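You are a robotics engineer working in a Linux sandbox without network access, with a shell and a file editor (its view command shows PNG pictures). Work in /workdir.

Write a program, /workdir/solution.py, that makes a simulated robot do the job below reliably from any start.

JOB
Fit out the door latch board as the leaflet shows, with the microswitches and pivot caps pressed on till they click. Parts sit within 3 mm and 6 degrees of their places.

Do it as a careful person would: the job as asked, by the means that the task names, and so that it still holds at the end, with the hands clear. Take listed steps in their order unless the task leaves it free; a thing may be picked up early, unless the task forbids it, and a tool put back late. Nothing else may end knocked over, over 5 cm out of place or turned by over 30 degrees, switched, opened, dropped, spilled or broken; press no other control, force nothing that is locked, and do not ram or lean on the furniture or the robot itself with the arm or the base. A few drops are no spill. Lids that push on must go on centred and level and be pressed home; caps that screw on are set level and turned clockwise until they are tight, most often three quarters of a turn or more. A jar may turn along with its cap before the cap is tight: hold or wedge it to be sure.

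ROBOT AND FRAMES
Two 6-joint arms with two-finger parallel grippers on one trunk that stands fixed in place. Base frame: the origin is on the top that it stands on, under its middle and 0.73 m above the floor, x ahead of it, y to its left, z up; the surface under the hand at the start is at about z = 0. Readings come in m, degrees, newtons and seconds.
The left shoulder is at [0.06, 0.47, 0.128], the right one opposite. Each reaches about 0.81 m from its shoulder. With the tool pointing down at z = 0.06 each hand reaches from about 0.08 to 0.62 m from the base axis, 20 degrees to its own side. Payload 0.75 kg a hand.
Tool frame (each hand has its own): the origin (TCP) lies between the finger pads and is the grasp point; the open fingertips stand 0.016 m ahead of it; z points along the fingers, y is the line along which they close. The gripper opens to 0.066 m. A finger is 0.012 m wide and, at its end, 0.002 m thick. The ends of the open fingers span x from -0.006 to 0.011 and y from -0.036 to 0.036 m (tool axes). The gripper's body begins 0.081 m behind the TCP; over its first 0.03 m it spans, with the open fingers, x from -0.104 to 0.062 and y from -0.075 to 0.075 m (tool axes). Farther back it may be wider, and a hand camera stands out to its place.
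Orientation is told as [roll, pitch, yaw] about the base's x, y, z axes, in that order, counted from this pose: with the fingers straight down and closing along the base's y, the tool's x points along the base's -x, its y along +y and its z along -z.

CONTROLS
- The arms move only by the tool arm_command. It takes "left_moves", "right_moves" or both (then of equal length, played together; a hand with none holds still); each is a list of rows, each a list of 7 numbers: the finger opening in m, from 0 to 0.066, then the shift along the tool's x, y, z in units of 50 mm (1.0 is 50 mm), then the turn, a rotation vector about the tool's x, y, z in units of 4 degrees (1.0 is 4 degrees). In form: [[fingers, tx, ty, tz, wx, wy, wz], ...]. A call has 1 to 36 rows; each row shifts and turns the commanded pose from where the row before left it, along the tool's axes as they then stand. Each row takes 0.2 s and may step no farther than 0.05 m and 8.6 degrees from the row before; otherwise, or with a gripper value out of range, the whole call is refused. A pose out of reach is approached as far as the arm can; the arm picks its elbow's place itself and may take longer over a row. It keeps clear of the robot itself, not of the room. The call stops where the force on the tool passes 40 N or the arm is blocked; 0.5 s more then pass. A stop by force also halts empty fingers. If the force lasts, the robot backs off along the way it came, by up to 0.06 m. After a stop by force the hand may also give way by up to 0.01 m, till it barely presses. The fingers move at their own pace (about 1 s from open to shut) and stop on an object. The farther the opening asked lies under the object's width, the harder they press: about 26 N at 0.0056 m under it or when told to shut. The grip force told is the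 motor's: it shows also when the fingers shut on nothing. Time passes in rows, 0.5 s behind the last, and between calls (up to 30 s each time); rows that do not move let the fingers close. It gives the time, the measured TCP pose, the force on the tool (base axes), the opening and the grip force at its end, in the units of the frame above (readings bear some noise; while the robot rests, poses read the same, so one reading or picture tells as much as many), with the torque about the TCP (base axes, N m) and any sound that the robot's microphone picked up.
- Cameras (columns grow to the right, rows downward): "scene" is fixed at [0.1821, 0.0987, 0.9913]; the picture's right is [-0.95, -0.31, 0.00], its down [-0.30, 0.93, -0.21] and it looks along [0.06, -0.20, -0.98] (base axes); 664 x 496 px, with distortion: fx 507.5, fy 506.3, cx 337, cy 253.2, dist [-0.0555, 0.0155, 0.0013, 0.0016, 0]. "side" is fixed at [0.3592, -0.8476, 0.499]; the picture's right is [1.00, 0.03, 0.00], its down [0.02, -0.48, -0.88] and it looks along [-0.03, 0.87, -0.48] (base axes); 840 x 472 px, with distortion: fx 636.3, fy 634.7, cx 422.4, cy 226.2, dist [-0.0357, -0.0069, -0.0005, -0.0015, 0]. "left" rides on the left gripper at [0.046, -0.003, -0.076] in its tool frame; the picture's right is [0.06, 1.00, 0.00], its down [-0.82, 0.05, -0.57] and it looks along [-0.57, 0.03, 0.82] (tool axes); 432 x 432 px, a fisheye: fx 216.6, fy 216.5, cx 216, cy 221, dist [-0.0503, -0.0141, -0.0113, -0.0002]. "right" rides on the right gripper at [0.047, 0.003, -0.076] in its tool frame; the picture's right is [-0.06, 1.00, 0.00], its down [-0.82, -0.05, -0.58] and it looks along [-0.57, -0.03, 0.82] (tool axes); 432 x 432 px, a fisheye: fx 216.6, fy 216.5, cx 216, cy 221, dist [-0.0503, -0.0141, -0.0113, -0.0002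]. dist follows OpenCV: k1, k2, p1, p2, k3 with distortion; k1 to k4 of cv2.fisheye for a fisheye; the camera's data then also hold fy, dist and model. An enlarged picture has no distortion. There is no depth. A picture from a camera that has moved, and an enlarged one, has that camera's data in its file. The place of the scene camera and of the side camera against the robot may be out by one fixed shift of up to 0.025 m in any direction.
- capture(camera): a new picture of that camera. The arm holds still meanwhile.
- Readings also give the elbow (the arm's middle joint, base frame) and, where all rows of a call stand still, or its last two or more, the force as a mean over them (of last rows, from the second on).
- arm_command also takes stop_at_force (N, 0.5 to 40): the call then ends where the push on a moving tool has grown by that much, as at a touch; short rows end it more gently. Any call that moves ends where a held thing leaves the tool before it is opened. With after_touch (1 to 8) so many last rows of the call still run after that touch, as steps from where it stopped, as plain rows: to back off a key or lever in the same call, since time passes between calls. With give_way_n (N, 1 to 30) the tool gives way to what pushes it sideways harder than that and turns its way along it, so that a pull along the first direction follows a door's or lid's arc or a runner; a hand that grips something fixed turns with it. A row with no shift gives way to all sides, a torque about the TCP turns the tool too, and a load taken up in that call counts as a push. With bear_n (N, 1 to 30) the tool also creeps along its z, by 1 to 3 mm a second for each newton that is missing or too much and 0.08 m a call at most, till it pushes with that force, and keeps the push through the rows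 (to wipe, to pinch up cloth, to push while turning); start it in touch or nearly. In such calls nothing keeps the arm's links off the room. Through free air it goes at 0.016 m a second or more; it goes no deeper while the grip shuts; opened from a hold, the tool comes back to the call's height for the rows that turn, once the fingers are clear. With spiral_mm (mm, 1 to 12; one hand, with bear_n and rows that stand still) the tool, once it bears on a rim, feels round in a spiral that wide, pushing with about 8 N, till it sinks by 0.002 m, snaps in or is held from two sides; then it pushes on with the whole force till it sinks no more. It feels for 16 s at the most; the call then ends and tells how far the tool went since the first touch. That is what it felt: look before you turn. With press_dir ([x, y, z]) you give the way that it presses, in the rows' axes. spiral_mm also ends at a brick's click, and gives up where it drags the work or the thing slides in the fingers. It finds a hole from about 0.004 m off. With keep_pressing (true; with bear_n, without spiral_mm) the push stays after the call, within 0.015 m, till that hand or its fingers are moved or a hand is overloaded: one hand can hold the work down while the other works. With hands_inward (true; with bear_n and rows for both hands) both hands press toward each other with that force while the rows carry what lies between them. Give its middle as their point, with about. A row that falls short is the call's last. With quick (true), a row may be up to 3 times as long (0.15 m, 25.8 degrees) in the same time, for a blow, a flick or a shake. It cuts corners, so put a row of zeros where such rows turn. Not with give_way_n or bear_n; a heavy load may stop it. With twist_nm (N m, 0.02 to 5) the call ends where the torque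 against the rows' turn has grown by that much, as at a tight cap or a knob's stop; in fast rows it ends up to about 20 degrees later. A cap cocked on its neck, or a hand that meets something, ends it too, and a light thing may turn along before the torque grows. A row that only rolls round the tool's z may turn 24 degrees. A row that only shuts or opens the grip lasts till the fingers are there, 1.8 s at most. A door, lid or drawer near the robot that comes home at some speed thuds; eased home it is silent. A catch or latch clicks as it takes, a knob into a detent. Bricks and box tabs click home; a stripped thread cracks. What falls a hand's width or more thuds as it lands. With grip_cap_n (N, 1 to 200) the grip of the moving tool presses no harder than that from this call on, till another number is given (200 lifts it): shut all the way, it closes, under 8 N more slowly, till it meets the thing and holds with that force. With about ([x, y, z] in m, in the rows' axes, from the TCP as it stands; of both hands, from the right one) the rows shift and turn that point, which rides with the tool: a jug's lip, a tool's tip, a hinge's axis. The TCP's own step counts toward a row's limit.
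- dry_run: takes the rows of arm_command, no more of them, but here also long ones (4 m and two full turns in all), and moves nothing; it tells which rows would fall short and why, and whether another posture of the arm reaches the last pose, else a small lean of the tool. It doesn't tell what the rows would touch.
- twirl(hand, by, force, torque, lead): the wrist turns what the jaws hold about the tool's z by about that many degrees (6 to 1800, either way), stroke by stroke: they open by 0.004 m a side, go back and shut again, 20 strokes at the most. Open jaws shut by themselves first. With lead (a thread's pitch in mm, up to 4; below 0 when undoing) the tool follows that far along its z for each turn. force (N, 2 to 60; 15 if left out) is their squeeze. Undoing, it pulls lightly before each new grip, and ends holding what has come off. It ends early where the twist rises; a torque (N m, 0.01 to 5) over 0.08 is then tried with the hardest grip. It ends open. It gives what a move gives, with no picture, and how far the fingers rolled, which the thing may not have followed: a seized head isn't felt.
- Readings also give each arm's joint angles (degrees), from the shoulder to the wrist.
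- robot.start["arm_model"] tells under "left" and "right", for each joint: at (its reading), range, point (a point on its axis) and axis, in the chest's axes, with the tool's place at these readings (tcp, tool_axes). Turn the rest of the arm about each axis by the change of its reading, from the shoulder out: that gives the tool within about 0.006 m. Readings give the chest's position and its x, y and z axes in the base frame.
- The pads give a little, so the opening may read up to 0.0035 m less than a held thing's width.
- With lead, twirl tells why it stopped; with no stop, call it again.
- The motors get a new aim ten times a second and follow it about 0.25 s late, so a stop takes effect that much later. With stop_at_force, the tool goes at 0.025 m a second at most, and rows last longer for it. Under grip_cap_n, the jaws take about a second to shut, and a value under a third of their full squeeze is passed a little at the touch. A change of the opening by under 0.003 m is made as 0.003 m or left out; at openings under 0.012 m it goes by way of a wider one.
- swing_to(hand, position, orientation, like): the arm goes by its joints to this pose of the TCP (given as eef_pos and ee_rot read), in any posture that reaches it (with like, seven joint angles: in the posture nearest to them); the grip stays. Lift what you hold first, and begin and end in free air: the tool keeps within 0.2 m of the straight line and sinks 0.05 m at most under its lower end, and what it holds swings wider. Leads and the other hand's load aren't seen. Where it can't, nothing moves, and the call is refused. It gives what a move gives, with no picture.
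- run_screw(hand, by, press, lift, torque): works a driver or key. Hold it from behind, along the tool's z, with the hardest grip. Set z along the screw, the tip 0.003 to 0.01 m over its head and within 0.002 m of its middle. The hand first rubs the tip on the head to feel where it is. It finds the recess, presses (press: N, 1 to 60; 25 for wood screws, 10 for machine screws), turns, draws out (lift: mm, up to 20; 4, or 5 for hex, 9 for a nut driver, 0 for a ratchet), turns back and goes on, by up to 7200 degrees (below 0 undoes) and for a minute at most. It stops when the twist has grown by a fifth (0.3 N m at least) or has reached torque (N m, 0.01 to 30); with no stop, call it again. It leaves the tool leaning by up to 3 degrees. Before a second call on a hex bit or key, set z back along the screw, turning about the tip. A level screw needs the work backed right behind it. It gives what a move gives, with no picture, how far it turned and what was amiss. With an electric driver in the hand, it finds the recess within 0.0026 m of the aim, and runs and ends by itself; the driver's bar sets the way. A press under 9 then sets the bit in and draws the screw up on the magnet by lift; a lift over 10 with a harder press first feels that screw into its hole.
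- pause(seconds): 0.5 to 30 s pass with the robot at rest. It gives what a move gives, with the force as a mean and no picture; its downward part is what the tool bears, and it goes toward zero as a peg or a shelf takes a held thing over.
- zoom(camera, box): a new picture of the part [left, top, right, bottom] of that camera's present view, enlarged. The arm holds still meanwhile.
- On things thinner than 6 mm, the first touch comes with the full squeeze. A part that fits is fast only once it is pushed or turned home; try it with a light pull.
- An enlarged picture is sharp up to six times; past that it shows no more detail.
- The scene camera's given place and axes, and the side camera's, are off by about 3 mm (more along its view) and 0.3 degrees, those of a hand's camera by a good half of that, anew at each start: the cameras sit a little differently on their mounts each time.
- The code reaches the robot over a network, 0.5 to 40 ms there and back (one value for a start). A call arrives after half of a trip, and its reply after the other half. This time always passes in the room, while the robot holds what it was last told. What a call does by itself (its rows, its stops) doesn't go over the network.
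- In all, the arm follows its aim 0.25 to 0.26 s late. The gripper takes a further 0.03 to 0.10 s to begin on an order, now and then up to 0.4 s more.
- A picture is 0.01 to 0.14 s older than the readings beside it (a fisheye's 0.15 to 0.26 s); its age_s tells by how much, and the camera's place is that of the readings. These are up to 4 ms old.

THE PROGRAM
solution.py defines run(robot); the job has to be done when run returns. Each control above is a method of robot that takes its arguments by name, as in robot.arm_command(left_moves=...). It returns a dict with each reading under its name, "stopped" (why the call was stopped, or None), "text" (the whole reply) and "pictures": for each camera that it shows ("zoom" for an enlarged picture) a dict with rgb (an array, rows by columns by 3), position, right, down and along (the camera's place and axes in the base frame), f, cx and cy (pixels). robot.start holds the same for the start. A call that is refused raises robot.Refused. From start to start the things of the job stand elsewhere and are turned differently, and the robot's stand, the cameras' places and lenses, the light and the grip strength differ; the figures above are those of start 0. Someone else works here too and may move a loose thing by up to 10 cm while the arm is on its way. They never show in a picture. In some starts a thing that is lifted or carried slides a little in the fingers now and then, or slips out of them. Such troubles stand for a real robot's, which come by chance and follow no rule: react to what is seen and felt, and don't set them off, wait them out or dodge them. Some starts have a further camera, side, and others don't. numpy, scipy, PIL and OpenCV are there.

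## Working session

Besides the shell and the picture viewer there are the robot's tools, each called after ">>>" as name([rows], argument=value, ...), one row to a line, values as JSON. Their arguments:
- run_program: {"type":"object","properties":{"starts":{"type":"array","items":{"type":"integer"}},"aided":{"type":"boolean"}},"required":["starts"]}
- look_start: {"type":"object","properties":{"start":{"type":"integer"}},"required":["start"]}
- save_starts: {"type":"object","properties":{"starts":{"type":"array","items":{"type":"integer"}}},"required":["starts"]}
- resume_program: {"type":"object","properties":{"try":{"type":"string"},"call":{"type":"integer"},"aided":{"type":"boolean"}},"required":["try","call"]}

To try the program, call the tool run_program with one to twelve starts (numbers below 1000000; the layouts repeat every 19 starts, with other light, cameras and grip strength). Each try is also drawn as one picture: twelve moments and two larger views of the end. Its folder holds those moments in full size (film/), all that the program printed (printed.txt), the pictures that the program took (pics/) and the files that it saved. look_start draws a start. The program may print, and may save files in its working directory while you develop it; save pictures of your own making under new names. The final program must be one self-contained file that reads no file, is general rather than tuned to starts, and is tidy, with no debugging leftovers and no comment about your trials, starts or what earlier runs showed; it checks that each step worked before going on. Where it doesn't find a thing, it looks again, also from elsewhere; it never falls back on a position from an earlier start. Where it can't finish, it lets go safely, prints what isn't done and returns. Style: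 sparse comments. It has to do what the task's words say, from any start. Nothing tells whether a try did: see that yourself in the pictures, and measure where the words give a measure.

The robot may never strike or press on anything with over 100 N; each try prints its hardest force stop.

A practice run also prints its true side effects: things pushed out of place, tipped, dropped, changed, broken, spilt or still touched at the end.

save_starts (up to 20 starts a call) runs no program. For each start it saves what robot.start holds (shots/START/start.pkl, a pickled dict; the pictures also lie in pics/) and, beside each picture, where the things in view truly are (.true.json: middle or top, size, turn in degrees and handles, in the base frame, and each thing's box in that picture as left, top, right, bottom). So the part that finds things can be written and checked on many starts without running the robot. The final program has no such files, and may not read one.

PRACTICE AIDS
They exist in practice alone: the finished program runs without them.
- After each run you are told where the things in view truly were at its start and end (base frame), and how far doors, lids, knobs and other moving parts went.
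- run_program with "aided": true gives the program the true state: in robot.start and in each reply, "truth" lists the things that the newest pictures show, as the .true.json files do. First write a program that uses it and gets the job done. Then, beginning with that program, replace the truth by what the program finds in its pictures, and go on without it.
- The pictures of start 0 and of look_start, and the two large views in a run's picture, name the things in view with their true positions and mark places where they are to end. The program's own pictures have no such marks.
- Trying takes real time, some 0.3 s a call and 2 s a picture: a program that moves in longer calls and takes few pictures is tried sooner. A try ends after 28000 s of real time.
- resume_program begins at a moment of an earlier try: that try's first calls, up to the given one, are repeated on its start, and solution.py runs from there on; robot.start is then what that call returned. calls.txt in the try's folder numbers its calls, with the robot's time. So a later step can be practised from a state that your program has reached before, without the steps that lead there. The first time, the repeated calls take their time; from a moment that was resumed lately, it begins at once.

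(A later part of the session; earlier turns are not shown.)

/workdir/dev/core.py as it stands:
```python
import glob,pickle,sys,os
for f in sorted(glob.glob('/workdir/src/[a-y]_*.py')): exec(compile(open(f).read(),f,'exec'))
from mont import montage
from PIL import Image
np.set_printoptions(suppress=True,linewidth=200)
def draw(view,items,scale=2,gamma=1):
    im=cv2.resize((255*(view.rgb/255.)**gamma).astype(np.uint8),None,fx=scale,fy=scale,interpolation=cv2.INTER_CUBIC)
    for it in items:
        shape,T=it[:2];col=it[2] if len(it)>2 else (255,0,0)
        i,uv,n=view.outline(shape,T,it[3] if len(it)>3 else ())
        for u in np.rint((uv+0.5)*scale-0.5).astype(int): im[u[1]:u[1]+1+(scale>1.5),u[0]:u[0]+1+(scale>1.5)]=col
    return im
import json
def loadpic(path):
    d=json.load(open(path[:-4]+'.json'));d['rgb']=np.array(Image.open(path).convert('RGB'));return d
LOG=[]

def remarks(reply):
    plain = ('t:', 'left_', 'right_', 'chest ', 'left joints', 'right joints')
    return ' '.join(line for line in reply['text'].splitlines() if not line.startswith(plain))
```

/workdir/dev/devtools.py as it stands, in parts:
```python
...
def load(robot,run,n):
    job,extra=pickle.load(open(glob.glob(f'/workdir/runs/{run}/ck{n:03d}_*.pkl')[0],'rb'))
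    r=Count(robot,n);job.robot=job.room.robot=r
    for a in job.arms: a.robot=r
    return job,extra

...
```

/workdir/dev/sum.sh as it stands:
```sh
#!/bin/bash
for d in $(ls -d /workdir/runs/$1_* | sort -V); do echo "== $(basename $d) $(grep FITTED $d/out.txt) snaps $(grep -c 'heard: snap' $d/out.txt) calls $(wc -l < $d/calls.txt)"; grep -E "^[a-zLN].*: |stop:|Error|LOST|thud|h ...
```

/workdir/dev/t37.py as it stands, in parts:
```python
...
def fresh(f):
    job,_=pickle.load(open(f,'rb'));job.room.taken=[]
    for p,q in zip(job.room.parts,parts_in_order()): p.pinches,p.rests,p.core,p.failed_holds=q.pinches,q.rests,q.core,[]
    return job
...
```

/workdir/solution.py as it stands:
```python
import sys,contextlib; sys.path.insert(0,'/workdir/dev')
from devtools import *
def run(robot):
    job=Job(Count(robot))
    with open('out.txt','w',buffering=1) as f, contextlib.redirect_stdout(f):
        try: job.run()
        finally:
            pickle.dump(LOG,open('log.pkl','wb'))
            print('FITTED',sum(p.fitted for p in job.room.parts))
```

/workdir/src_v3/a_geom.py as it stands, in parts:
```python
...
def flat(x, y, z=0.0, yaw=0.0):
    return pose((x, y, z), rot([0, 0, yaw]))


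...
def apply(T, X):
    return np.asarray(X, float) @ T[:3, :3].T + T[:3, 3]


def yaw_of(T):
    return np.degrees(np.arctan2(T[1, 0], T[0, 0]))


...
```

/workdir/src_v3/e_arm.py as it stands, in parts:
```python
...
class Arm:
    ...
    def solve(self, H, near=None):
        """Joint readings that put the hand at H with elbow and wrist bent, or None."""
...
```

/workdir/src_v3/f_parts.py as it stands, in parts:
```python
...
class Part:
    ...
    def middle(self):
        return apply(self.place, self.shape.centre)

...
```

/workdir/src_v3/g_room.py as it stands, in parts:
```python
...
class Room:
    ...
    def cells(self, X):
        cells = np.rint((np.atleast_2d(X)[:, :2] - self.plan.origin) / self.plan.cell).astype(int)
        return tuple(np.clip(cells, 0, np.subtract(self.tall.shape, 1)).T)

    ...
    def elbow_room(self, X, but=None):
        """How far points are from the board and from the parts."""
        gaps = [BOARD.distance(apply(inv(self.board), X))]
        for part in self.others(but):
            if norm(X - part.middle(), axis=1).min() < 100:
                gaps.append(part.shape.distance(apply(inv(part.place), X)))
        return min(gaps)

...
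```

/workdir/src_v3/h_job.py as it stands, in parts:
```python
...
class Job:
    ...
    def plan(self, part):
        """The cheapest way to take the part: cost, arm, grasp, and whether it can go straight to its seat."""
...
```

>>> run_program(starts=[5028,5029,5030,5031,5032,5033,5034,5047,5049,5051,5052,5053], aided=true)

```text
start 5028: the program ran to its end; ended at 492 s after 472 calls; force stops 0; side effects: none; picture: runs/032_start5028/film.png
truly, at the start (base frame, m): orange latch lever middle [0.141, -0.077, 0.007], turned -157.0 degrees; yellow latch lever middle [0.444, 0.067, 0.007], turned 59.0 degrees; grey microswitch middle [0.152, 0.263, 0.006], turned -98.0 degrees; red microswitch middle [0.38, 0.001, 0.006], turned 3.0 degrees; blue microswitch middle [0.42, -0.063, 0.006], turned 36.0 degrees; pivot cap middle [0.206, 0.087, 0.006], turned 99.0 degrees; pivot cap middle [0.47, -0.157, 0.006], turned 165.0 degrees; fan wheel middle [0.324, 0.381, 0.024], turned -90.0 degrees; leaflet middle [0.61, 0.024, 0.133], turned -91.0 degrees; terminal cover middle [0.209, 0.39, 0.007], turned -90.0 degrees; orange thrust collar middle [0.209, 0.445, 0.004], turned -90.0 degrees; thumb nut middle [0.339, 0.48, 0.01], turned -90.0 degrees; fuse carton middle [0.589, 0.34, 0.018], turned -84.0 degrees; diode carton middle [0.589, -0.34, 0.025], turned -99.0 degrees; blue spacer middle [0.209, 0.49, 0.01], turned -90.0 degrees; gold bearing strap middle [0.274, 0.51, 0.006], turned -95.0 degrees
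truly, at the end (base frame, m): orange latch lever middle [0.302, 0.083, 0.023], turned -90.0 degrees; yellow latch lever middle [0.302, -0.04, 0.023], turned -90.0 degrees; grey microswitch middle [0.328, 0.093, 0.025], turned -90.0 degrees; red microswitch middle [0.31, 0.007, 0.025], turned -90.0 degrees; blue microswitch middle [0.329, -0.069, 0.025], turned -90.0 degrees; pivot cap middle [0.295, 0.06, 0.037], turned 31.0 degrees; pivot cap middle [0.295, -0.032, 0.037], turned 74.0 degrees; terminal cover middle [0.209, 0.39, 0.007], turned -90.0 degrees; orange thrust collar middle [0.209, 0.445, 0.004], turned -90.0 degrees; blue spacer middle [0.209, 0.49, 0.01], turned -90.0 degrees; blue spacer middle [0.209, 0.535, 0.01], turned -90.0 degrees; fan wheel middle [0.324, 0.381, 0.024], turned -90.0 degrees; gold bearing strap middle [0.274, 0.51, 0.006], turned -95.0 degrees; thumb nut middle [0.339, 0.535, 0.01], turned -90.0 degrees; fan bracket middle [0.304, 0.66, 0.049], turned -90.0 degrees; new mica cover middle [0.339, -0.735, 0.006], turned -86.0 degrees

start 5029: the program ran to its end; ended at 539 s after 499 calls; force stops 0; side effects: none; picture: runs/032_start5029/film.png
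truly, at the start (base frame, m): orange latch lever middle [0.294, -0.226, 0.007], turned -53.0 degrees; yellow latch lever middle [0.198, 0.004, 0.007], turned -118.0 degrees; grey microswitch middle [0.174, 0.245, 0.006], turned 85.0 degrees; red microswitch middle [0.36, -0.337, 0.006], turned -83.0 degrees; blue microswitch middle [0.356, 0.154, 0.006], turned 69.0 degrees; pivot cap middle [0.416, -0.226, 0.006], turned -113.0 degrees; pivot cap middle [0.27, -0.023, 0.006], turned -112.0 degrees; fan wheel middle [0.374, 0.331, 0.024], turned -90.0 degrees; terminal cover middle [0.259, 0.34, 0.007], turned -90.0 degrees; orange thrust collar middle [0.259, 0.395, 0.004], turned -90.0 degrees; leaflet middle [0.656, -0.047, 0.133], turned -88.0 degrees; thumb nut middle [0.389, 0.43, 0.01], turned -90.0 degrees; blue spacer middle [0.259, 0.44, 0.01], turned -90.0 degrees; gold bearing strap middle [0.324, 0.46, 0.006], turned -95.0 degrees; blue spacer middle [0.259, 0.485, 0.01], turned -90.0 degrees; thumb nut middle [0.389, 0.485, 0.01], turned -90.0 degrees
truly, at the end (base frame, m): orange latch lever middle [0.351, 0.033, 0.023], turned -90.0 degrees; yellow latch lever middle [0.351, -0.089, 0.023], turned -90.0 degrees; grey microswitch middle [0.379, 0.043, 0.025], turned -90.0 degrees; red microswitch middle [0.36, -0.043, 0.025], turned -90.0 degrees; blue microswitch middle [0.379, -0.119, 0.025], turned -90.0 degrees; pivot cap middle [0.345, -0.082, 0.037], turned 158.0 degrees; pivot cap middle [0.345, 0.01, 0.037], turned 162.0 degrees; blue spacer middle [0.259, 0.44, 0.01], turned -90.0 degrees; blue spacer middle [0.259, 0.485, 0.01], turned -90.0 degrees; orange thrust collar middle [0.259, 0.395, 0.004], turned -90.0 degrees; terminal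 cover middle [0.259, 0.34, 0.007], turned -90.0 degrees; gold bearing strap middle [0.324, 0.46, 0.006], turned -95.0 degrees; fan wheel middle [0.374, 0.331, 0.024], turned -90.0 degrees; thumb nut middle [0.389, 0.43, 0.01], turned -90.0 degrees; thumb nut middle [0.389, 0.485, 0.01], turned -90.0 degrees; fan bracket middle [0.354, 0.61, 0.049], turned -90.0 degrees

start 5030: the program ran to its end; ended at 622 s after 588 calls; force stops 0; side effects: none; picture: runs/032_start5030/film.png
truly, at the start (base frame, m): orange latch lever middle [0.294, -0.206, 0.007], turned 117.0 degrees; yellow latch lever middle [0.485, -0.047, 0.007], turned -71.0 degrees; grey microswitch middle [0.237, 0.172, 0.006], turned -102.0 degrees; red microswitch middle [0.448, 0.075, 0.006], turned -47.0 degrees; blue microswitch middle [0.219, -0.001, 0.006], turned -105.0 degrees; pivot cap middle [0.355, -0.219, 0.006], turned -15.0 degrees; pivot cap middle [0.418, -0.179, 0.006], turned 143.0 degrees; diode carton middle [0.639, -0.34, 0.025], turned -99.0 degrees; leaflet middle [0.651, 0.018, 0.133], turned -85.0 degrees; fan wheel middle [0.374, 0.381, 0.024], turned -90.0 degrees; terminal cover middle [0.259, 0.39, 0.007], turned -90.0 degrees; coupler carton middle [0.629, -0.47, 0.03], turned -87.0 degrees; foot carton middle [0.739, -0.33, 0.025], turned -86.0 degrees
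truly, at the end (base frame, m): orange latch lever middle [0.351, 0.084, 0.023], turned -90.0 degrees; yellow latch lever middle [0.352, -0.04, 0.023], turned -90.0 degrees; grey microswitch middle [0.378, 0.093, 0.025], turned -90.0 degrees; red microswitch middle [0.36, 0.006, 0.025], turned -90.0 degrees; blue microswitch middle [0.378, -0.069, 0.025], turned -90.0 degrees; pivot cap middle [0.345, -0.032, 0.037], turned -114.0 degrees; pivot cap middle [0.345, 0.06, 0.037], turned 56.0 degrees; blue spacer middle [0.259, 0.49, 0.01], turned -90.0 degrees; orange thrust collar middle [0.259, 0.445, 0.004], turned -90.0 degrees; terminal cover middle [0.259, 0.39, 0.007], turned -90.0 degrees; blue spacer middle [0.259, 0.535, 0.01], turned -90.0 degrees; gold bearing strap middle [0.324, 0.51, 0.006], turned -95.0 degrees; fan wheel middle [0.374, 0.381, 0.024], turned -90.0 degrees; thumb nut middle [0.389, 0.48, 0.01], turned -90.0 degrees; thumb nut middle [0.389, 0.535, 0.01], turned -90.0 degrees; fan bracket middle [0.354, 0.66, 0.049], turned -90.0 degrees

start 5031: the program ran to its end; ended at 570 s after 540 calls; force stops 0; side effects: none; picture: runs/032_start5031/film.png
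truly, at the start (base frame, m): orange latch lever middle [0.258, -0.278, 0.007], turned 157.0 degrees; yellow latch lever middle [0.231, -0.039, 0.007], turned -133.0 degrees; grey microswitch middle [0.467, 0.036, 0.006], turned 35.0 degrees; red microswitch middle [0.196, -0.122, 0.006], turned -101.0 degrees; blue microswitch middle [0.438, 0.114, 0.006], turned -114.0 degrees; pivot cap middle [0.293, -0.047, 0.006], turned -10.0 degrees; pivot cap middle [0.329, -0.232, 0.006], turned -93.0 degrees; leaflet middle [0.629, -0.059, 0.133], turned -83.0 degrees; fan wheel middle [0.374, 0.331, 0.024], turned -90.0 degrees; terminal cover middle [0.259, 0.34, 0.007], turned -90.0 degrees; orange thrust collar middle [0.259, 0.395, 0.004], turned -90.0 degrees; fuse carton middle [0.639, 0.29, 0.018], turned -84.0 degrees; thumb nut middle [0.389, 0.43, 0.01], turned -90.0 degrees
truly, at the end (base frame, m): orange latch lever middle [0.351, 0.033, 0.023], turned -90.0 degrees; yellow latch lever middle [0.351, -0.09, 0.023], turned -90.0 degrees; grey microswitch middle [0.378, 0.043, 0.025], turned -90.0 degrees; red microswitch middle [0.36, -0.043, 0.025], turned -90.0 degrees; blue microswitch middle [0.378, -0.119, 0.025], turned -90.0 degrees; pivot cap middle [0.345, -0.082, 0.037], turned -103.0 degrees; pivot cap middle [0.345, 0.01, 0.037], turned 173.0 degrees; blue spacer middle [0.259, 0.44, 0.01], turned -90.0 degrees; blue spacer middle [0.259, 0.485, 0.01], turned -90.0 degrees; orange thrust collar middle [0.259, 0.395, 0.004], turned -90.0 degrees; terminal cover middle [0.259, 0.34, 0.007], turned -90.0 degrees; gold bearing strap middle [0.324, 0.46, 0.006], turned -95.0 degrees; fan wheel middle [0.374, 0.331, 0.024], turned -90.0 degrees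; thumb nut middle [0.389, 0.43, 0.01], turned -90.0 degrees; thumb nut middle [0.389, 0.485, 0.01], turned -90.0 degrees; fan bracket middle [0.354, 0.61, 0.049], turned -90.0 degrees

start 5032: the program ran to its end; ended at 583 s after 537 calls; force stops 0; side effects: none; picture: runs/032_start5032/film.png
truly, at the start (base frame, m): orange latch lever middle [0.109, -0.326, 0.007], turned 110.0 degrees; yellow latch lever middle [0.262, 0.136, 0.007], turned 89.0 degrees; grey microswitch middle [0.214, -0.026, 0.006], turned 13.0 degrees; red microswitch middle [0.451, -0.404, 0.006], turned 100.0 degrees; blue microswitch middle [0.378, 0.144, 0.006], turned 126.0 degrees; pivot cap middle [0.222, -0.068, 0.006], turned 166.0 degrees; pivot cap middle [0.319, -0.374, 0.006], turned -142.0 degrees; thumb nut middle [0.389, 0.435, 0.01], turned -90.0 degrees; fan bracket middle [0.354, 0.56, 0.049], turned -90.0 degrees; thumb nut middle [0.389, 0.38, 0.01], turned -90.0 degrees; gold bearing strap middle [0.324, 0.41, 0.006], turned -95.0 degrees; blue spacer middle [0.259, 0.435, 0.01], turned -90.0 degrees; blue spacer middle [0.259, 0.39, 0.01], turned -90.0 degrees; fan wheel middle [0.374, 0.281, 0.024], turned -90.0 degrees; leaflet middle [0.627, 0.56, 0.133], turned -90.0 degrees; orange thrust collar middle [0.259, 0.345, 0.004], turned -90.0 degrees
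truly, at the end (base frame, m): orange latch lever middle [0.351, -0.017, 0.023], turned -90.0 degrees; yellow latch lever middle [0.352, -0.139, 0.023], turned -90.0 degrees; grey microswitch middle [0.379, -0.007, 0.025], turned -90.0 degrees; red microswitch middle [0.36, -0.093, 0.025], turned -90.0 degrees; blue microswitch middle [0.379, -0.169, 0.025], turned -90.0 degrees; pivot cap middle [0.345, -0.132, 0.037], turned 80.0 degrees; pivot cap middle [0.345, -0.04, 0.037], turned 128.0 degrees; blue spacer middle [0.259, 0.435, 0.01], turned -90.0 degrees; blue spacer middle [0.259, 0.39, 0.01], turned -90.0 degrees; orange thrust collar middle [0.259, 0.345, 0.004], turned -90.0 degrees; gold bearing strap middle [0.324, 0.41, 0.006], turned -95.0 degrees; terminal cover middle [0.259, 0.29, 0.007], turned -90.0 degrees; thumb nut middle [0.389, 0.435, 0.01], turned -90.0 degrees; thumb nut middle [0.389, 0.38, 0.01], turned -90.0 degrees; fan bracket middle [0.354, 0.56, 0.049], turned -90.0 degrees; fan wheel middle [0.374, 0.281, 0.024], turned -90.0 degrees

start 5033: the program ran to its end; ended at 645 s after 596 calls; force stops 0; side effects: none; picture: runs/032_start5033/film.png
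truly, at the start (base frame, m): orange latch lever middle [0.296, -0.268, 0.007], turned -66.0 degrees; yellow latch lever middle [0.279, 0.137, 0.007], turned -137.0 degrees; grey microswitch middle [0.258, 0.037, 0.006], turned -10.0 degrees; red microswitch middle [0.47, 0.016, 0.006], turned 30.0 degrees; blue microswitch middle [0.17, 0.118, 0.006], turned 140.0 degrees; pivot cap middle [0.488, -0.226, 0.006], turned -16.0 degrees; pivot cap middle [0.173, -0.058, 0.006], turned -1.0 degrees; fan wheel middle [0.374, 0.331, 0.024], turned -90.0 degrees; leaflet middle [0.656, 0.0, 0.133], turned -87.0 degrees; terminal cover middle [0.259, 0.34, 0.007], turned -90.0 degrees; orange thrust collar middle [0.259, 0.395, 0.004], turned -90.0 degrees; thumb nut middle [0.389, 0.43, 0.01], turned -90.0 degrees; fuse carton middle [0.639, 0.29, 0.018], turned -84.0 degrees; blue spacer middle [0.259, 0.44, 0.01], turned -90.0 degrees; gold bearing strap middle [0.324, 0.46, 0.006], turned -95.0 degrees
truly, at the end (base frame, m): orange latch lever middle [0.351, 0.033, 0.023], turned -90.0 degrees; yellow latch lever middle [0.351, -0.09, 0.023], turned -90.0 degrees; grey microswitch middle [0.378, 0.043, 0.025], turned -90.0 degrees; red microswitch middle [0.36, -0.043, 0.025], turned -90.0 degrees; blue microswitch middle [0.379, -0.119, 0.025], turned -90.0 degrees; pivot cap middle [0.345, 0.01, 0.037], turned -98.0 degrees; pivot cap middle [0.345, -0.082, 0.037], turned -87.0 degrees; blue spacer middle [0.259, 0.44, 0.01], turned -90.0 degrees; blue spacer middle [0.259, 0.485, 0.01], turned -90.0 degrees; orange thrust collar middle [0.259, 0.395, 0.004], turned -90.0 degrees; terminal cover middle [0.259, 0.34, 0.007], turned -90.0 degrees; gold bearing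 strap middle [0.324, 0.46, 0.006], turned -95.0 degrees; fan wheel middle [0.374, 0.331, 0.024], turned -90.0 degrees; thumb nut middle [0.389, 0.43, 0.01], turned -90.0 degrees; thumb nut middle [0.389, 0.485, 0.01], turned -90.0 degrees; fan bracket middle [0.354, 0.61, 0.049], turned -90.0 degrees

start 5034: the program ran to its end; ended at 715 s after 652 calls; force stops 0; side effects: none; picture: runs/032_start5034/film.png
truly, at the start (base frame, m): orange latch lever middle [0.275, -0.115, 0.007], turned -16.0 degrees; yellow latch lever middle [0.117, 0.218, 0.007], turned 16.0 degrees; grey microswitch middle [0.217, 0.05, 0.006], turned 29.0 degrees; red microswitch middle [0.094, 0.017, 0.006], turned -60.0 degrees; blue microswitch middle [0.425, 0.324, 0.006], turned 132.0 degrees; pivot cap middle [0.502, -0.067, 0.006], turned 52.0 degrees; pivot cap middle [0.304, -0.2, 0.006], turned -54.0 degrees; fan wheel middle [0.374, 0.431, 0.024], turned -90.0 degrees; terminal cover middle [0.259, 0.44, 0.007], turned -90.0 degrees; leaflet middle [0.673, 0.08, 0.133], turned -92.0 degrees; diode carton middle [0.639, -0.29, 0.025], turned -99.0 degrees; orange thrust collar middle [0.259, 0.495, 0.004], turned -90.0 degrees; thumb nut middle [0.389, 0.53, 0.01], turned -90.0 degrees
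truly, at the end (base frame, m): orange latch lever middle [0.351, 0.133, 0.023], turned -90.0 degrees; yellow latch lever middle [0.351, 0.011, 0.023], turned -90.0 degrees; grey microswitch middle [0.379, 0.143, 0.025], turned -90.0 degrees; red microswitch middle [0.36, 0.056, 0.025], turned -90.0 degrees; blue microswitch middle [0.379, -0.019, 0.025], turned -90.0 degrees; pivot cap middle [0.345, 0.11, 0.037], turned -21.0 degrees; pivot cap middle [0.345, 0.018, 0.037], turned -152.0 degrees; terminal cover middle [0.259, 0.44, 0.007], turned -90.0 degrees; orange thrust collar middle [0.259, 0.495, 0.004], turned -90.0 degrees; blue spacer middle [0.259, 0.54, 0.01], turned -90.0 degrees; fan wheel middle [0.374, 0.431, 0.024], turned -90.0 degrees; blue spacer middle [0.259, 0.585, 0.01], turned -90.0 degrees; thumb nut middle [0.389, 0.53, 0.01], turned -90.0 degrees; thumb nut middle [0.389, 0.585, 0.01], turned -90.0 degrees; fan bracket middle [0.354, 0.71, 0.049], turned -90.0 degrees; new mica cover middle [0.389, -0.685, 0.006], turned -86.0 degrees

start 5047: the program ran to its end; ended at 552 s after 538 calls; force stops 0; side effects: none; picture: runs/032_start5047/film.png
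truly, at the start (base frame, m): orange latch lever middle [0.141, -0.077, 0.007], turned -157.0 degrees; yellow latch lever middle [0.444, 0.067, 0.007], turned 59.0 degrees; grey microswitch middle [0.152, 0.263, 0.006], turned -98.0 degrees; red microswitch middle [0.38, 0.001, 0.006], turned 3.0 degrees; blue microswitch middle [0.42, -0.063, 0.006], turned 36.0 degrees; pivot cap middle [0.206, 0.087, 0.006], turned 99.0 degrees; pivot cap middle [0.47, -0.157, 0.006], turned 165.0 degrees; fan wheel middle [0.324, 0.381, 0.024], turned -90.0 degrees; leaflet middle [0.61, 0.024, 0.133], turned -91.0 degrees; terminal cover middle [0.209, 0.39, 0.007], turned -90.0 degrees; diode carton middle [0.589, -0.34, 0.025], turned -99.0 degrees; orange thrust collar middle [0.209, 0.445, 0.004], turned -90.0 degrees; fuse carton middle [0.589, 0.34, 0.018], turned -84.0 degrees; thumb nut middle [0.339, 0.48, 0.01], turned -90.0 degrees
truly, at the end (base frame, m): orange latch lever middle [0.301, 0.083, 0.023], turned -90.0 degrees; yellow latch lever middle [0.302, -0.039, 0.023], turned -88.0 degrees; grey microswitch middle [0.328, 0.093, 0.025], turned -90.0 degrees; red microswitch middle [0.31, 0.007, 0.025], turned -90.0 degrees; blue microswitch middle [0.329, -0.069, 0.025], turned -90.0 degrees; pivot cap middle [0.295, 0.06, 0.037], turned 13.0 degrees; pivot cap middle [0.295, -0.032, 0.037], turned 71.0 degrees; blue spacer middle [0.209, 0.49, 0.01], turned -90.0 degrees; orange thrust collar middle [0.209, 0.445, 0.004], turned -90.0 degrees; terminal cover middle [0.209, 0.39, 0.007], turned -90.0 degrees; blue spacer middle [0.209, 0.535, 0.01], turned -90.0 degrees; fan wheel middle [0.324, 0.381, 0.024], turned -90.0 degrees; gold bearing strap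 middle [0.274, 0.51, 0.006], turned -95.0 degrees; thumb nut middle [0.339, 0.48, 0.01], turned -90.0 degrees; thumb nut middle [0.339, 0.535, 0.01], turned -90.0 degrees; fan bracket middle [0.304, 0.66, 0.049], turned -90.0 degrees

start 5049: the program ran to its end; ended at 664 s after 606 calls; force stops 0; side effects: none; picture: runs/032_start5049/film.png
truly, at the start (base frame, m): orange latch lever middle [0.294, -0.206, 0.007], turned 117.0 degrees; yellow latch lever middle [0.485, -0.046, 0.007], turned -71.0 degrees; grey microswitch middle [0.237, 0.172, 0.006], turned -102.0 degrees; red microswitch middle [0.448, 0.076, 0.006], turned -47.0 degrees; blue microswitch middle [0.219, 0.0, 0.006], turned -105.0 degrees; pivot cap middle [0.356, -0.219, 0.006], turned -15.0 degrees; pivot cap middle [0.418, -0.178, 0.006], turned 143.0 degrees; leaflet middle [0.651, 0.019, 0.133], turned -85.0 degrees; diode carton middle [0.639, -0.34, 0.025], turned -99.0 degrees; fan wheel middle [0.374, 0.381, 0.024], turned -90.0 degrees; terminal cover middle [0.259, 0.39, 0.007], turned -90.0 degrees; coupler carton middle [0.629, -0.47, 0.03], turned -87.0 degrees; foot carton middle [0.739, -0.33, 0.025], turned -86.0 degrees; orange thrust collar middle [0.259, 0.445, 0.004], turned -90.0 degrees
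truly, at the end (base frame, m): orange latch lever middle [0.351, 0.083, 0.023], turned -90.0 degrees; yellow latch lever middle [0.352, -0.039, 0.023], turned -90.0 degrees; grey microswitch middle [0.378, 0.093, 0.025], turned -90.0 degrees; red microswitch middle [0.36, 0.007, 0.025], turned -90.0 degrees; blue microswitch middle [0.379, -0.069, 0.025], turned -90.0 degrees; pivot cap middle [0.345, -0.032, 0.037], turned -102.0 degrees; pivot cap middle [0.345, 0.06, 0.037], turned 56.0 degrees; terminal cover middle [0.259, 0.39, 0.007], turned -90.0 degrees; orange thrust collar middle [0.259, 0.445, 0.004], turned -90.0 degrees; blue spacer middle [0.259, 0.49, 0.01], turned -90.0 degrees; blue spacer middle [0.259, 0.535, 0.01], turned -90.0 degrees; fan wheel middle [0.374, 0.381, 0.024], turned -90.0 degrees; gold bearing strap middle [0.324, 0.51, 0.006], turned -95.0 degrees; thumb nut middle [0.389, 0.48, 0.01], turned -90.0 degrees; thumb nut middle [0.389, 0.535, 0.01], turned -90.0 degrees; fan bracket middle [0.354, 0.66, 0.049], turned -90.0 degrees

start 5051: the program ran to its end; ended at 596 s after 569 calls; force stops 0; side effects: none; picture: runs/032_start5051/film.png
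truly, at the start (base frame, m): orange latch lever middle [0.109, -0.326, 0.007], turned 110.0 degrees; yellow latch lever middle [0.263, 0.136, 0.007], turned 89.0 degrees; grey microswitch middle [0.214, -0.026, 0.006], turned 13.0 degrees; red microswitch middle [0.451, -0.404, 0.006], turned 100.0 degrees; blue microswitch middle [0.379, 0.144, 0.006], turned 126.0 degrees; pivot cap middle [0.222, -0.068, 0.006], turned 166.0 degrees; pivot cap middle [0.319, -0.374, 0.006], turned -142.0 degrees; leaflet middle [0.592, -0.126, 0.133], turned -76.0 degrees; fan wheel middle [0.374, 0.281, 0.024], turned -90.0 degrees; terminal cover middle [0.259, 0.29, 0.007], turned -90.0 degrees; orange thrust collar middle [0.259, 0.345, 0.004], turned -90.0 degrees; blue spacer middle [0.259, 0.39, 0.01], turned -90.0 degrees; thumb nut middle [0.389, 0.38, 0.01], turned -90.0 degrees
truly, at the end (base frame, m): orange latch lever middle [0.351, -0.017, 0.023], turned -90.0 degrees; yellow latch lever middle [0.351, -0.14, 0.023], turned -90.0 degrees; grey microswitch middle [0.378, -0.007, 0.025], turned -90.0 degrees; red microswitch middle [0.36, -0.093, 0.025], turned -90.0 degrees; blue microswitch middle [0.379, -0.169, 0.025], turned -90.0 degrees; pivot cap middle [0.345, -0.132, 0.037], turned 71.0 degrees; pivot cap middle [0.345, -0.04, 0.037], turned 130.0 degrees; blue spacer middle [0.259, 0.435, 0.01], turned -90.0 degrees; blue spacer middle [0.259, 0.39, 0.01], turned -90.0 degrees; orange thrust collar middle [0.259, 0.345, 0.004], turned -90.0 degrees; gold bearing strap middle [0.324, 0.41, 0.006], turned -95.0 degrees; terminal cover middle [0.259, 0.29, 0.007], turned -90.0 degrees; fan bracket middle [0.354, 0.56, 0.049], turned -90.0 degrees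; thumb nut middle [0.389, 0.435, 0.01], turned -90.0 degrees; thumb nut middle [0.389, 0.38, 0.01], turned -90.0 degrees; fan wheel middle [0.374, 0.281, 0.024], turned -90.0 degrees

start 5052: the program ran to its end; ended at 693 s after 651 calls; force stops 0; side effects: none; picture: runs/032_start5052/film.png
truly, at the start (base frame, m): orange latch lever middle [0.296, -0.268, 0.007], turned -66.0 degrees; yellow latch lever middle [0.279, 0.137, 0.007], turned -137.0 degrees; grey microswitch middle [0.258, 0.037, 0.006], turned -10.0 degrees; red microswitch middle [0.47, 0.016, 0.006], turned 30.0 degrees; blue microswitch middle [0.17, 0.118, 0.006], turned 140.0 degrees; pivot cap middle [0.488, -0.226, 0.006], turned -16.0 degrees; pivot cap middle [0.173, -0.058, 0.006], turned -1.0 degrees; fan wheel middle [0.374, 0.331, 0.024], turned -90.0 degrees; terminal cover middle [0.259, 0.34, 0.007], turned -90.0 degrees; leaflet middle [0.656, 0.0, 0.133], turned -87.0 degrees; diode carton middle [0.639, -0.39, 0.025], turned -99.0 degrees; orange thrust collar middle [0.259, 0.395, 0.004], turned -90.0 degrees; thumb nut middle [0.389, 0.43, 0.01], turned -90.0 degrees; blue spacer middle [0.259, 0.44, 0.01], turned -90.0 degrees; fuse carton middle [0.639, 0.29, 0.018], turned -84.0 degrees; gold bearing strap middle [0.324, 0.46, 0.006], turned -95.0 degrees
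truly, at the end (base frame, m): orange latch lever middle [0.352, 0.033, 0.023], turned -90.0 degrees; yellow latch lever middle [0.351, -0.09, 0.023], turned -90.0 degrees; grey microswitch middle [0.379, 0.043, 0.025], turned -90.0 degrees; red microswitch middle [0.36, -0.044, 0.025], turned -90.0 degrees; blue microswitch middle [0.378, -0.119, 0.025], turned -90.0 degrees; pivot cap middle [0.345, 0.01, 0.037], turned -104.0 degrees; pivot cap middle [0.345, -0.082, 0.037], turned -86.0 degrees; blue spacer middle [0.259, 0.44, 0.01], turned -90.0 degrees; blue spacer middle [0.259, 0.485, 0.01], turned -90.0 degrees; orange thrust collar middle [0.259, 0.395, 0.004], turned -90.0 degrees; terminal cover middle [0.259, 0.34, 0.007], turned -90.0 degrees; gold bearing strap middle [0.324, 0.46, 0.006], turned -95.0 degrees; thumb nut middle [0.389, 0.43, 0.01], turned -90.0 degrees; fan wheel middle [0.374, 0.331, 0.024], turned -90.0 degrees; thumb nut middle [0.389, 0.485, 0.01], turned -90.0 degrees; fan bracket middle [0.354, 0.61, 0.049], turned -90.0 degrees

start 5053: the program ran to its end; ended at 695 s after 636 calls; force stops 0; side effects: none; picture: runs/032_start5053/film.png
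truly, at the start (base frame, m): orange latch lever middle [0.276, -0.115, 0.007], turned -16.0 degrees; yellow latch lever middle [0.117, 0.218, 0.007], turned 16.0 degrees; grey microswitch middle [0.217, 0.05, 0.006], turned 29.0 degrees; red microswitch middle [0.094, 0.017, 0.006], turned -60.0 degrees; blue microswitch middle [0.425, 0.324, 0.006], turned 132.0 degrees; pivot cap middle [0.502, -0.066, 0.006], turned 52.0 degrees; pivot cap middle [0.304, -0.199, 0.006], turned -54.0 degrees; fan wheel middle [0.374, 0.431, 0.024], turned -90.0 degrees; terminal cover middle [0.259, 0.44, 0.007], turned -90.0 degrees; leaflet middle [0.673, 0.081, 0.133], turned -92.0 degrees; orange thrust collar middle [0.259, 0.495, 0.004], turned -90.0 degrees; diode carton middle [0.639, -0.29, 0.025], turned -99.0 degrees; thumb nut middle [0.389, 0.53, 0.01], turned -90.0 degrees; fuse carton middle [0.639, 0.39, 0.018], turned -84.0 degrees; blue spacer middle [0.259, 0.54, 0.01], turned -90.0 degrees
truly, at the end (base frame, m): orange latch lever middle [0.351, 0.133, 0.023], turned -90.0 degrees; yellow latch lever middle [0.351, 0.01, 0.023], turned -90.0 degrees; grey microswitch middle [0.378, 0.143, 0.025], turned -90.0 degrees; red microswitch middle [0.36, 0.057, 0.025], turned -90.0 degrees; blue microswitch middle [0.379, -0.019, 0.025], turned -90.0 degrees; pivot cap middle [0.345, 0.11, 0.037], turned -21.0 degrees; pivot cap middle [0.345, 0.018, 0.037], turned -93.0 degrees; terminal cover middle [0.259, 0.44, 0.007], turned -90.0 degrees; orange thrust collar middle [0.259, 0.495, 0.004], turned -90.0 degrees; blue spacer middle [0.259, 0.54, 0.01], turned -90.0 degrees; fan wheel middle [0.374, 0.431, 0.024], turned -90.0 degrees; blue spacer middle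 [0.259, 0.585, 0.01], turned -90.0 degrees; gold bearing strap middle [0.324, 0.56, 0.006], turned -95.0 degrees; thumb nut middle [0.389, 0.53, 0.01], turned -90.0 degrees; thumb nut middle [0.389, 0.585, 0.01], turned -90.0 degrees; fan bracket middle [0.354, 0.71, 0.049], turned -90.0 degrees
```

```bash
cd /workdir; dev/sum.sh 032; for s in 031_start5018 031_start5021; do grep -B3 -A14 "not where it was" runs/$s/out.txt | cut -c1-130; done
```

```text
== 032_start5028 FITTED 7 snaps 5 calls 472
== 032_start5029 FITTED 7 snaps 5 calls 499
== 032_start5030 FITTED 7 snaps 5 calls 588
== 032_start5031 FITTED 7 snaps 5 calls 540
== 032_start5032 FITTED 7 snaps 5 calls 537
== 032_start5033 FITTED 7 snaps 5 calls 596
== 032_start5034 FITTED 7 snaps 5 calls 652
== 032_start5047 FITTED 7 snaps 5 calls 538
== 032_start5049 FITTED 7 snaps 5 calls 606
      1 yellow latch lever: it is not where it was
== 032_start5051 FITTED 7 snaps 5 calls 569
== 032_start5052 FITTED 7 snaps 5 calls 651
== 032_start5053 FITTED 7 snaps 5 calls 636
      1 second pivot cap: it is not where it was
   lower (-3.0 -0.4 17.0 F1)(-0.9 0.5 16.4 F2)(0.1 -0.9 10.8 F2)(0.3 -0.7 4.0 F1)(0.3 -0.7 3.5 F7)(0.4 -0.7 3.5 F9)
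orange latch lever [  83. -184.    7.] tilt 0 left direct 0.0 lean 0 aside 0 pinch (0, 0, 5) 15 29
   lying 0.0 [ 14.8 -12.9  -0.   -0.   -0.   -5. ]
orange latch lever: it is not where it was
## checkpoint 371 setback
   inspect [181. -83.] 0.86 442 tilt 1 [ 162. -162.    7.] True
orange latch lever [ 163. -162.    7.] tilt 0 right relay 4.0 lean 0 aside 0 pinch (0, 0, 5) 15 29
   lying 0.89 [ 0.4 -0.1  0.4 -0.  -0.   0. ]
   lying 0.89 [-0.2  0.   0.1  0.  -0.   0. ]
   at grip [ 0.3 -0.   1.6  0.3 -0.  -0.2] [-1.4 -4.6 -0.5]
   gap 13.899999999999999 
   held 0.87 [ 0.5 -0.   0.2  0.   0.3  0.9] gap 13.9
   held 0.88 [ 0.  -0.   0.  -0.2 -0.2  0. ] gap 13.9
   landing tilt 0 hand 0
   lower (2.7 1.2 29.4 F2)(1.1 0.8 23.5 F2)(-0.9 1.1 17.8 F1)(-1.5 1.5 11.1 F2)(-1.5 0.6 4.7 F2)(-1.5 0.9 3.4 F8)(-1.4 1.0 3.4 F11
orange latch lever [  82. -186.    7.] tilt 0 left direct 0.0 lean 0 aside 0 pinch (0, 0, 5) 15 29
   lying 0.91 [ 1.3 -0.1  0.8  0.   0.   0.1]
   lying 0.9 [-0.3  0.  -0.1 -0.  -0.  -0.1]
   lower (-2.6 4.3 29.5 F2)(-0.6 -0.5 21.9 F2)(-0.6 -0.2 18.1 F3)(0.6 -0.2 12.4 F2)(0.9 -2.0 5.5 F3)(1.1 -0.2 5.5 F11)(1.1 0.2 5.3
blue microswitch [  19. -166.    6.] tilt 0 right direct 0.0 lean 0 aside 0 pinch (4, 0, 4) 18 32
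   lying 0.0 [ -7.1 -12.3  -0.    0.    0.    7.1]
blue microswitch: it is not where it was
## checkpoint 231 setback
   inspect [132.  53.] 0.93 428 tilt 2 [ -37. -218.    7.] True
blue microswitch [ -37. -218.    5.] tilt 0 right direct 0.0 lean 0 aside 0 pinch (4, 0, 4) 18 32
   lying 0.9 [-0.2  0.2  1.7  0.  -0.   0.2]
   lying 0.86 [-0.4  0.1 -0.6 -0.  -0.   0. ]
   at grip [ 1.4  1.1  0.6  0.5 -0.1 -0. ] [-1.5 -5.4  0.1]
   gap 16.9 
   held 0.84 [ 0.4  0.   0.3 -0.1 -0.3  0.1] gap 16.9
   held 0.87 [ 0.   0.1 -0.1  0.6  0.1  0.3] gap 16.9
   board 0.82 [ 0.09  0.15  0.08 -0.1  -0.09  0.03]
## checkpoint 267 hover
   thread (2.7 -2.3 17.1 F2)(-1.7 0.3 4.9 F-0)(-0.2 -0.3 2.9 F-0)(-0.6 -0.0 -1.8 F-0)(-0.9 -0.2 -2.7 F-1)
    heard: snap 332.6
   press (4.6 F-1)(4.7 F-0)(4.7 F2)(4.0 F4)(3.9 F6)(3.7 F10)(2.5 F11)(2.3 F16)(2.2 F18)(1.1 F21) True [-4.6 -4.6 21.3]
```

```bash
cd /workdir/dev; cat > t38.py <<'E'
from t37 import *
rng=np.random.default_rng(int(sys.argv[1]))
bad=n=0;costs=[]
for d in sorted(glob.glob('/workdir/runs/03[12]_start*'))[int(sys.argv[1])%2::2]:
    job=fresh(glob.glob(d+'/ck*cal.pkl')[0]);R=job.room
    missing=[p.name for p in R.parts if p.place is None]
    if missing: print(d[-4:],'not found at first',missing)
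    for k,part in enumerate(R.parts):
        was=part.place
        for _ in range(8 if was is not None else 0):
            a=rng.uniform(0,360);part.place=flat(*(was[:3,3]+rot([0,0,a])@(rng.uniform(40,100),0,0)),yaw_of(was)+rng.uniform(-30,30))
            X=apply(part.place,part.shape.points);gap=R.elbow_room(X,part)
            if gap<4 or R.tall[R.cells(X)].min()<10 or norm(X[:,:2],axis=1).min()<70: continue
            n+=1;cost,arm,grasp,direct=job.plan(part);costs.append(cost)
            if not np.isfinite(cost):
                bad+=1;print(d[-4:],part.name,part.middle().round(),'gap %.0f tall %.0f'%(gap,R.tall[R.cells(X)].min()),'board',apply(inv(R.board),part.middle()).round(),flush=True)
        part.place,part.fitted=R.board@part.goal,True
print(n,bad,np.percentile(costs,[50,90,95]))
E
export OMP_NUM_THREADS=1; (timeout 550 python t38.py 0 > a0.txt 2>&1 &) ; timeout 550 python t38.py 1 > a1.txt 2>&1; sleep 15; cat a0.txt a1.txt
```

```text
5051 not found at first ['grey microswitch', 'second pivot cap']
529 0 [0.0235461  5.0009818  7.04949951]
```

```bash
cd /workdir; sleep 20; cat dev/a0.txt; grep -E "find|^grey|^second|^first|inspect" runs/032_start5051/out.txt | cut -c1-120 | head -50
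```

```text
   find grey microswitch [ 566. -354.] 0.33 True [ 1. 19.]
   find grey microswitch [378. 246.] 0.34 False [-13.  23.]
   find grey microswitch [338. 286.] 0.42 True [17. 21.]
   find grey microswitch [436. 270.] 0.31 False [-16. -22.]
   find grey microswitch [152. 162.] 0.32 True [-13. -27.]
   find grey microswitch [352. 348.] 0.5 False [-16.  31.]
   find grey microswitch [464.  38.] 0.25 True [  3. -19.]
   find grey microswitch [416. 360.] 0.38 False [-15.  23.]
   find red microswitch [ 466. -418.] 0.94 True [-6. -1.]
   find blue microswitch [390. 130.] 0.97 True [-2.  1.]
   find orange latch lever [ 126. -354.] 0.89 True [-9. 15.]
   find yellow latch lever [274. 134.] 0.82 True [ -2. -10.]
   find first pivot cap [ 328. -392.] 0.96 True [0. 5.]
   find second pivot cap [  66. -130.] 0.31 True [ 4. -3.]
   find second pivot cap [ 210. -272.] 0.32 True [-3. -0.]
   find second pivot cap [  70. -172.] 0.32 True [10. 14.]
   find second pivot cap [ 186. -336.] 0.32 True [-11.   7.]
   find second pivot cap [  54. -154.] 0.32 True [ 6. 14.]
   find second pivot cap [414. 252.] 0.25 True [11.  8.]
   find second pivot cap [298. 466.] 0.41 True [-0.  2.]
   find second pivot cap [190.  74.] 0.29 True [-1. -4.]
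   find grey microswitch [ 566. -354.] 0.32 True [ 1. 19.]
   find grey microswitch [378. 246.] 0.36 False [-13.  22.]
   find grey microswitch [338. 286.] 0.39 True [18. 22.]
   find grey microswitch [436. 268.] 0.32 False [-17. -21.]
   find grey microswitch [152. 162.] 0.26 False [ 1. 11.]
   find grey microswitch [464.  38.] 0.26 True [  3. -20.]
   find grey microswitch [354. 348.] 0.5 False [-18.  31.]
   find grey microswitch [ 474. -410.] 0.94 False [-14.  -9.]
   find grey microswitch [218. -44.] 0.95 True [4. 5.]
grey microswitch [ -55. -146.    6.] tilt 0 right direct 0.0 lean 0 aside 0 pinch (4, 0, 4) 18 32
first pivot cap [293. -40.   6.] tilt 0 right direct 0.0 lean 0 aside 0 pinch (0, 0, 4.5) 15 29
   find second pivot cap [ 48. -98.] 0.34 True [ -5. -11.]
   find second pivot cap [ 200. -244.] 0.43 True [-5.  0.]
   find second pivot cap [ 172. -304.] 0.35 True [2. 8.]
   find second pivot cap [  38. -128.] 0.29 True [ 4. 19.]
   find second pivot cap [ 118. -276.] 0.32 True [ 2. -2.]
   find second pivot cap [  56. -142.] 0.35 True [ 7. 13.]
   find second pivot cap [298. 466.] 0.39 True [ 9. 12.]
   find second pivot cap [288.  22.] 0.35 True [ 0. -6.]
   find second pivot cap [230. -84.] 0.93 True [ 1. -2.]
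second pivot cap [  -8. -138.    6.] tilt 0 right direct 0.0 lean 0 aside 0 pinch (0, 0, 4.5) 15 29
```

View /workdir/runs/032_start5051/pics/004_scene.png

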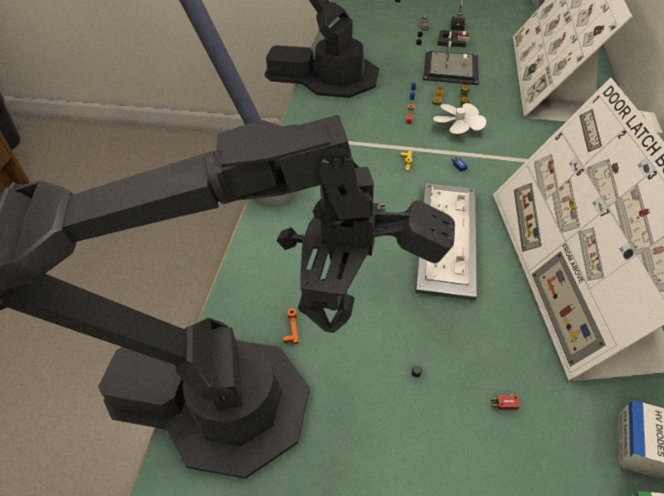

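```bash
cd /workdir/dev; cat a0.txt; cat > t39.py <<'E'
from devtools import *
import re
seen={}
for f in glob.glob('/workdir/runs/*/pics/000_scene.json')+glob.glob('/workdir/shots/*/pics/*scene.json')+glob.glob('/workdir/shots/*/*scene.json'):
    m=re.search(r'start(\d+)/|shots/(\d+)/',f);seen[int(m.group(1) or m.group(2))]=json.load(open(f))['position']
P=np.array(list(seen.values()))*1000
print(len(P),P.min(0),P.max(0))
for k,p in sorted(seen.items(),key=lambda kv:-abs(kv[1][1]))[:25]: print(k,k%19,p,end=' | ')
pickle.dump(seen,open('cams.pkl','wb'))
job,_=pickle.load(open(glob.glob('/workdir/runs/032_start5051/ck*cal.pkl')[0],'rb'))
for a in job.arms: print('\n',a.pivots.round(),a.zero,a.solve(a.rest).round(),a.rest[:3,3])
E
python t39.py
```

```text
5052 not found at first ['second pivot cap']
535 0 [0.         6.         7.10054353]
126 [-207.8 -787.3  606. ] [ 609.4  681.  1340.7]
5051 16 [0.2699, -0.7873, 0.7353] | 3005 3 [0.4542, 0.681, 0.606] | 5028 12 [0.4228, 0.6557, 0.7096] | 1004 16 [0.6094, -0.47, 0.8595] | 5022 6 [-0.1623, 0.3962, 0.699] | 5020 4 [-0.043, -0.351, 0.9983] | 2005 10 [-0.0151, -0.3345, 0.9773] | 1032 6 [0.1519, -0.3217, 0.9709] | 18 18 [0.1741, 0.2916, 0.9518] | 1003 15 [-0.0516, -0.279, 1.2503] | 1024 17 [-0.0077, -0.2751, 0.9435] | 7 7 [-0.0647, -0.2711, 0.9338] | 5023 7 [-0.0505, -0.2654, 0.9398] | 5034 18 [0.0504, 0.2615, 0.9344] | 1000 12 [-0.0219, 0.2472, 0.9565] | 5025 9 [0.1349, 0.2382, 0.9209] | 5029 13 [0.0368, 0.2375, 0.9641] | 4002 12 [-0.0387, 0.2302, 0.9554] | 1021 14 [0.0812, -0.2293, 0.9163] | 1012 5 [0.1125, -0.2275, 0.9187] | 2011 16 [-0.2078, -0.2232, 1.3181] | 2010 15 [0.3637, -0.2223, 0.9509] | 6 6 [-0.0675, -0.2198, 0.9376] | 2001 6 [0.201, -0.2097, 0.9975] | 1025 18 [0.1161, 0.2085, 0.9621] | 
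 [[ 60. 470.  80.]
 [ 60. 470. 128.]
 [170. 242. 299.]
 [250.  76. 379.]
 [290.  -6. 419.]
 [288.  -4. 314.]] [ 64.25  44.79  21.68   0.07 114.89  63.69] [  8. -41. 120.   3. 101.   7.] [200.     429.9585 235.    ]

 [[  60. -470.   80.]
 [  60. -470.  128.]
 [  81. -455.  433.]
 [ 230. -344.  508.]
 [ 304. -289.  546.]
 [ 303. -290.  441.]] [ 36.55  -6.33  74.23   0.1  113.2   36.47] [ 17. -40. 120.   5. 101.  16.] [ 200.     -430.1415  235.    ]
```

```bash
cd /workdir && ls && ls src dev && wc -l src/*.py && cat dev/build.py
```

```text
dev
pics
runs
shots
solution.py
src
src_v1
src_v2
src_v3
start0
v
dev:
__pycache__
a0.txt
a1.txt
allp.pkl
arm0.py
ba.py
base0.py
board1.pkl
board2.pkl
board3.pkl
board_fb.py
boards.pkl
build.py
bviews.pkl
cal.pkl
cams.pkl
core.py
devtools.py
drop1.py
drop2.py
drops.pkl
ed.py
good_022.py
main.py
mont.py
parts1.pkl
plot.py
pviews.pkl
res15.pkl
shapes.py
slides.py
story.sh
sum.sh
t1.py
t10.py
t11.py
t12.py
t13.py
t14.py
t15.py
t16.py
t17.py
t18.py
t19.py
t2.py
t20.py
t21.py
t22.py
t23.py
t24.py
t25.py
t26.py
t27.py
t28.py
t29.py
t3.py
t30.py
t31.py
t32.py
t33.py
t34.py
t35.pkl
t35.py
t36.py
t37.py
t38.py
t39.py
t4.py
t5.py
t6.py
t7.py
t8.py
t9.py

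src:
a_geom.py
b_models.py
c_view.py
d_table.py
e_arm.py
f_parts.py
g_room.py
h_job.py
  188 src/a_geom.py
   87 src/b_models.py
  187 src/c_view.py
   51 src/d_table.py
  227 src/e_arm.py
  187 src/f_parts.py
  125 src/g_room.py
  636 src/h_job.py
 1688 total
import glob,sys
s=''.join(l for f in sorted(glob.glob('/workdir/src/[a-y]_*.py')) for l in open(f) if not l.rstrip().endswith('#DEV'))
compile(s,'solution.py','exec')
open(sys.argv[1] if len(sys.argv)>1 else '/workdir/solution.py','w').write(s);print(len(s.splitlines()),'lines')
```

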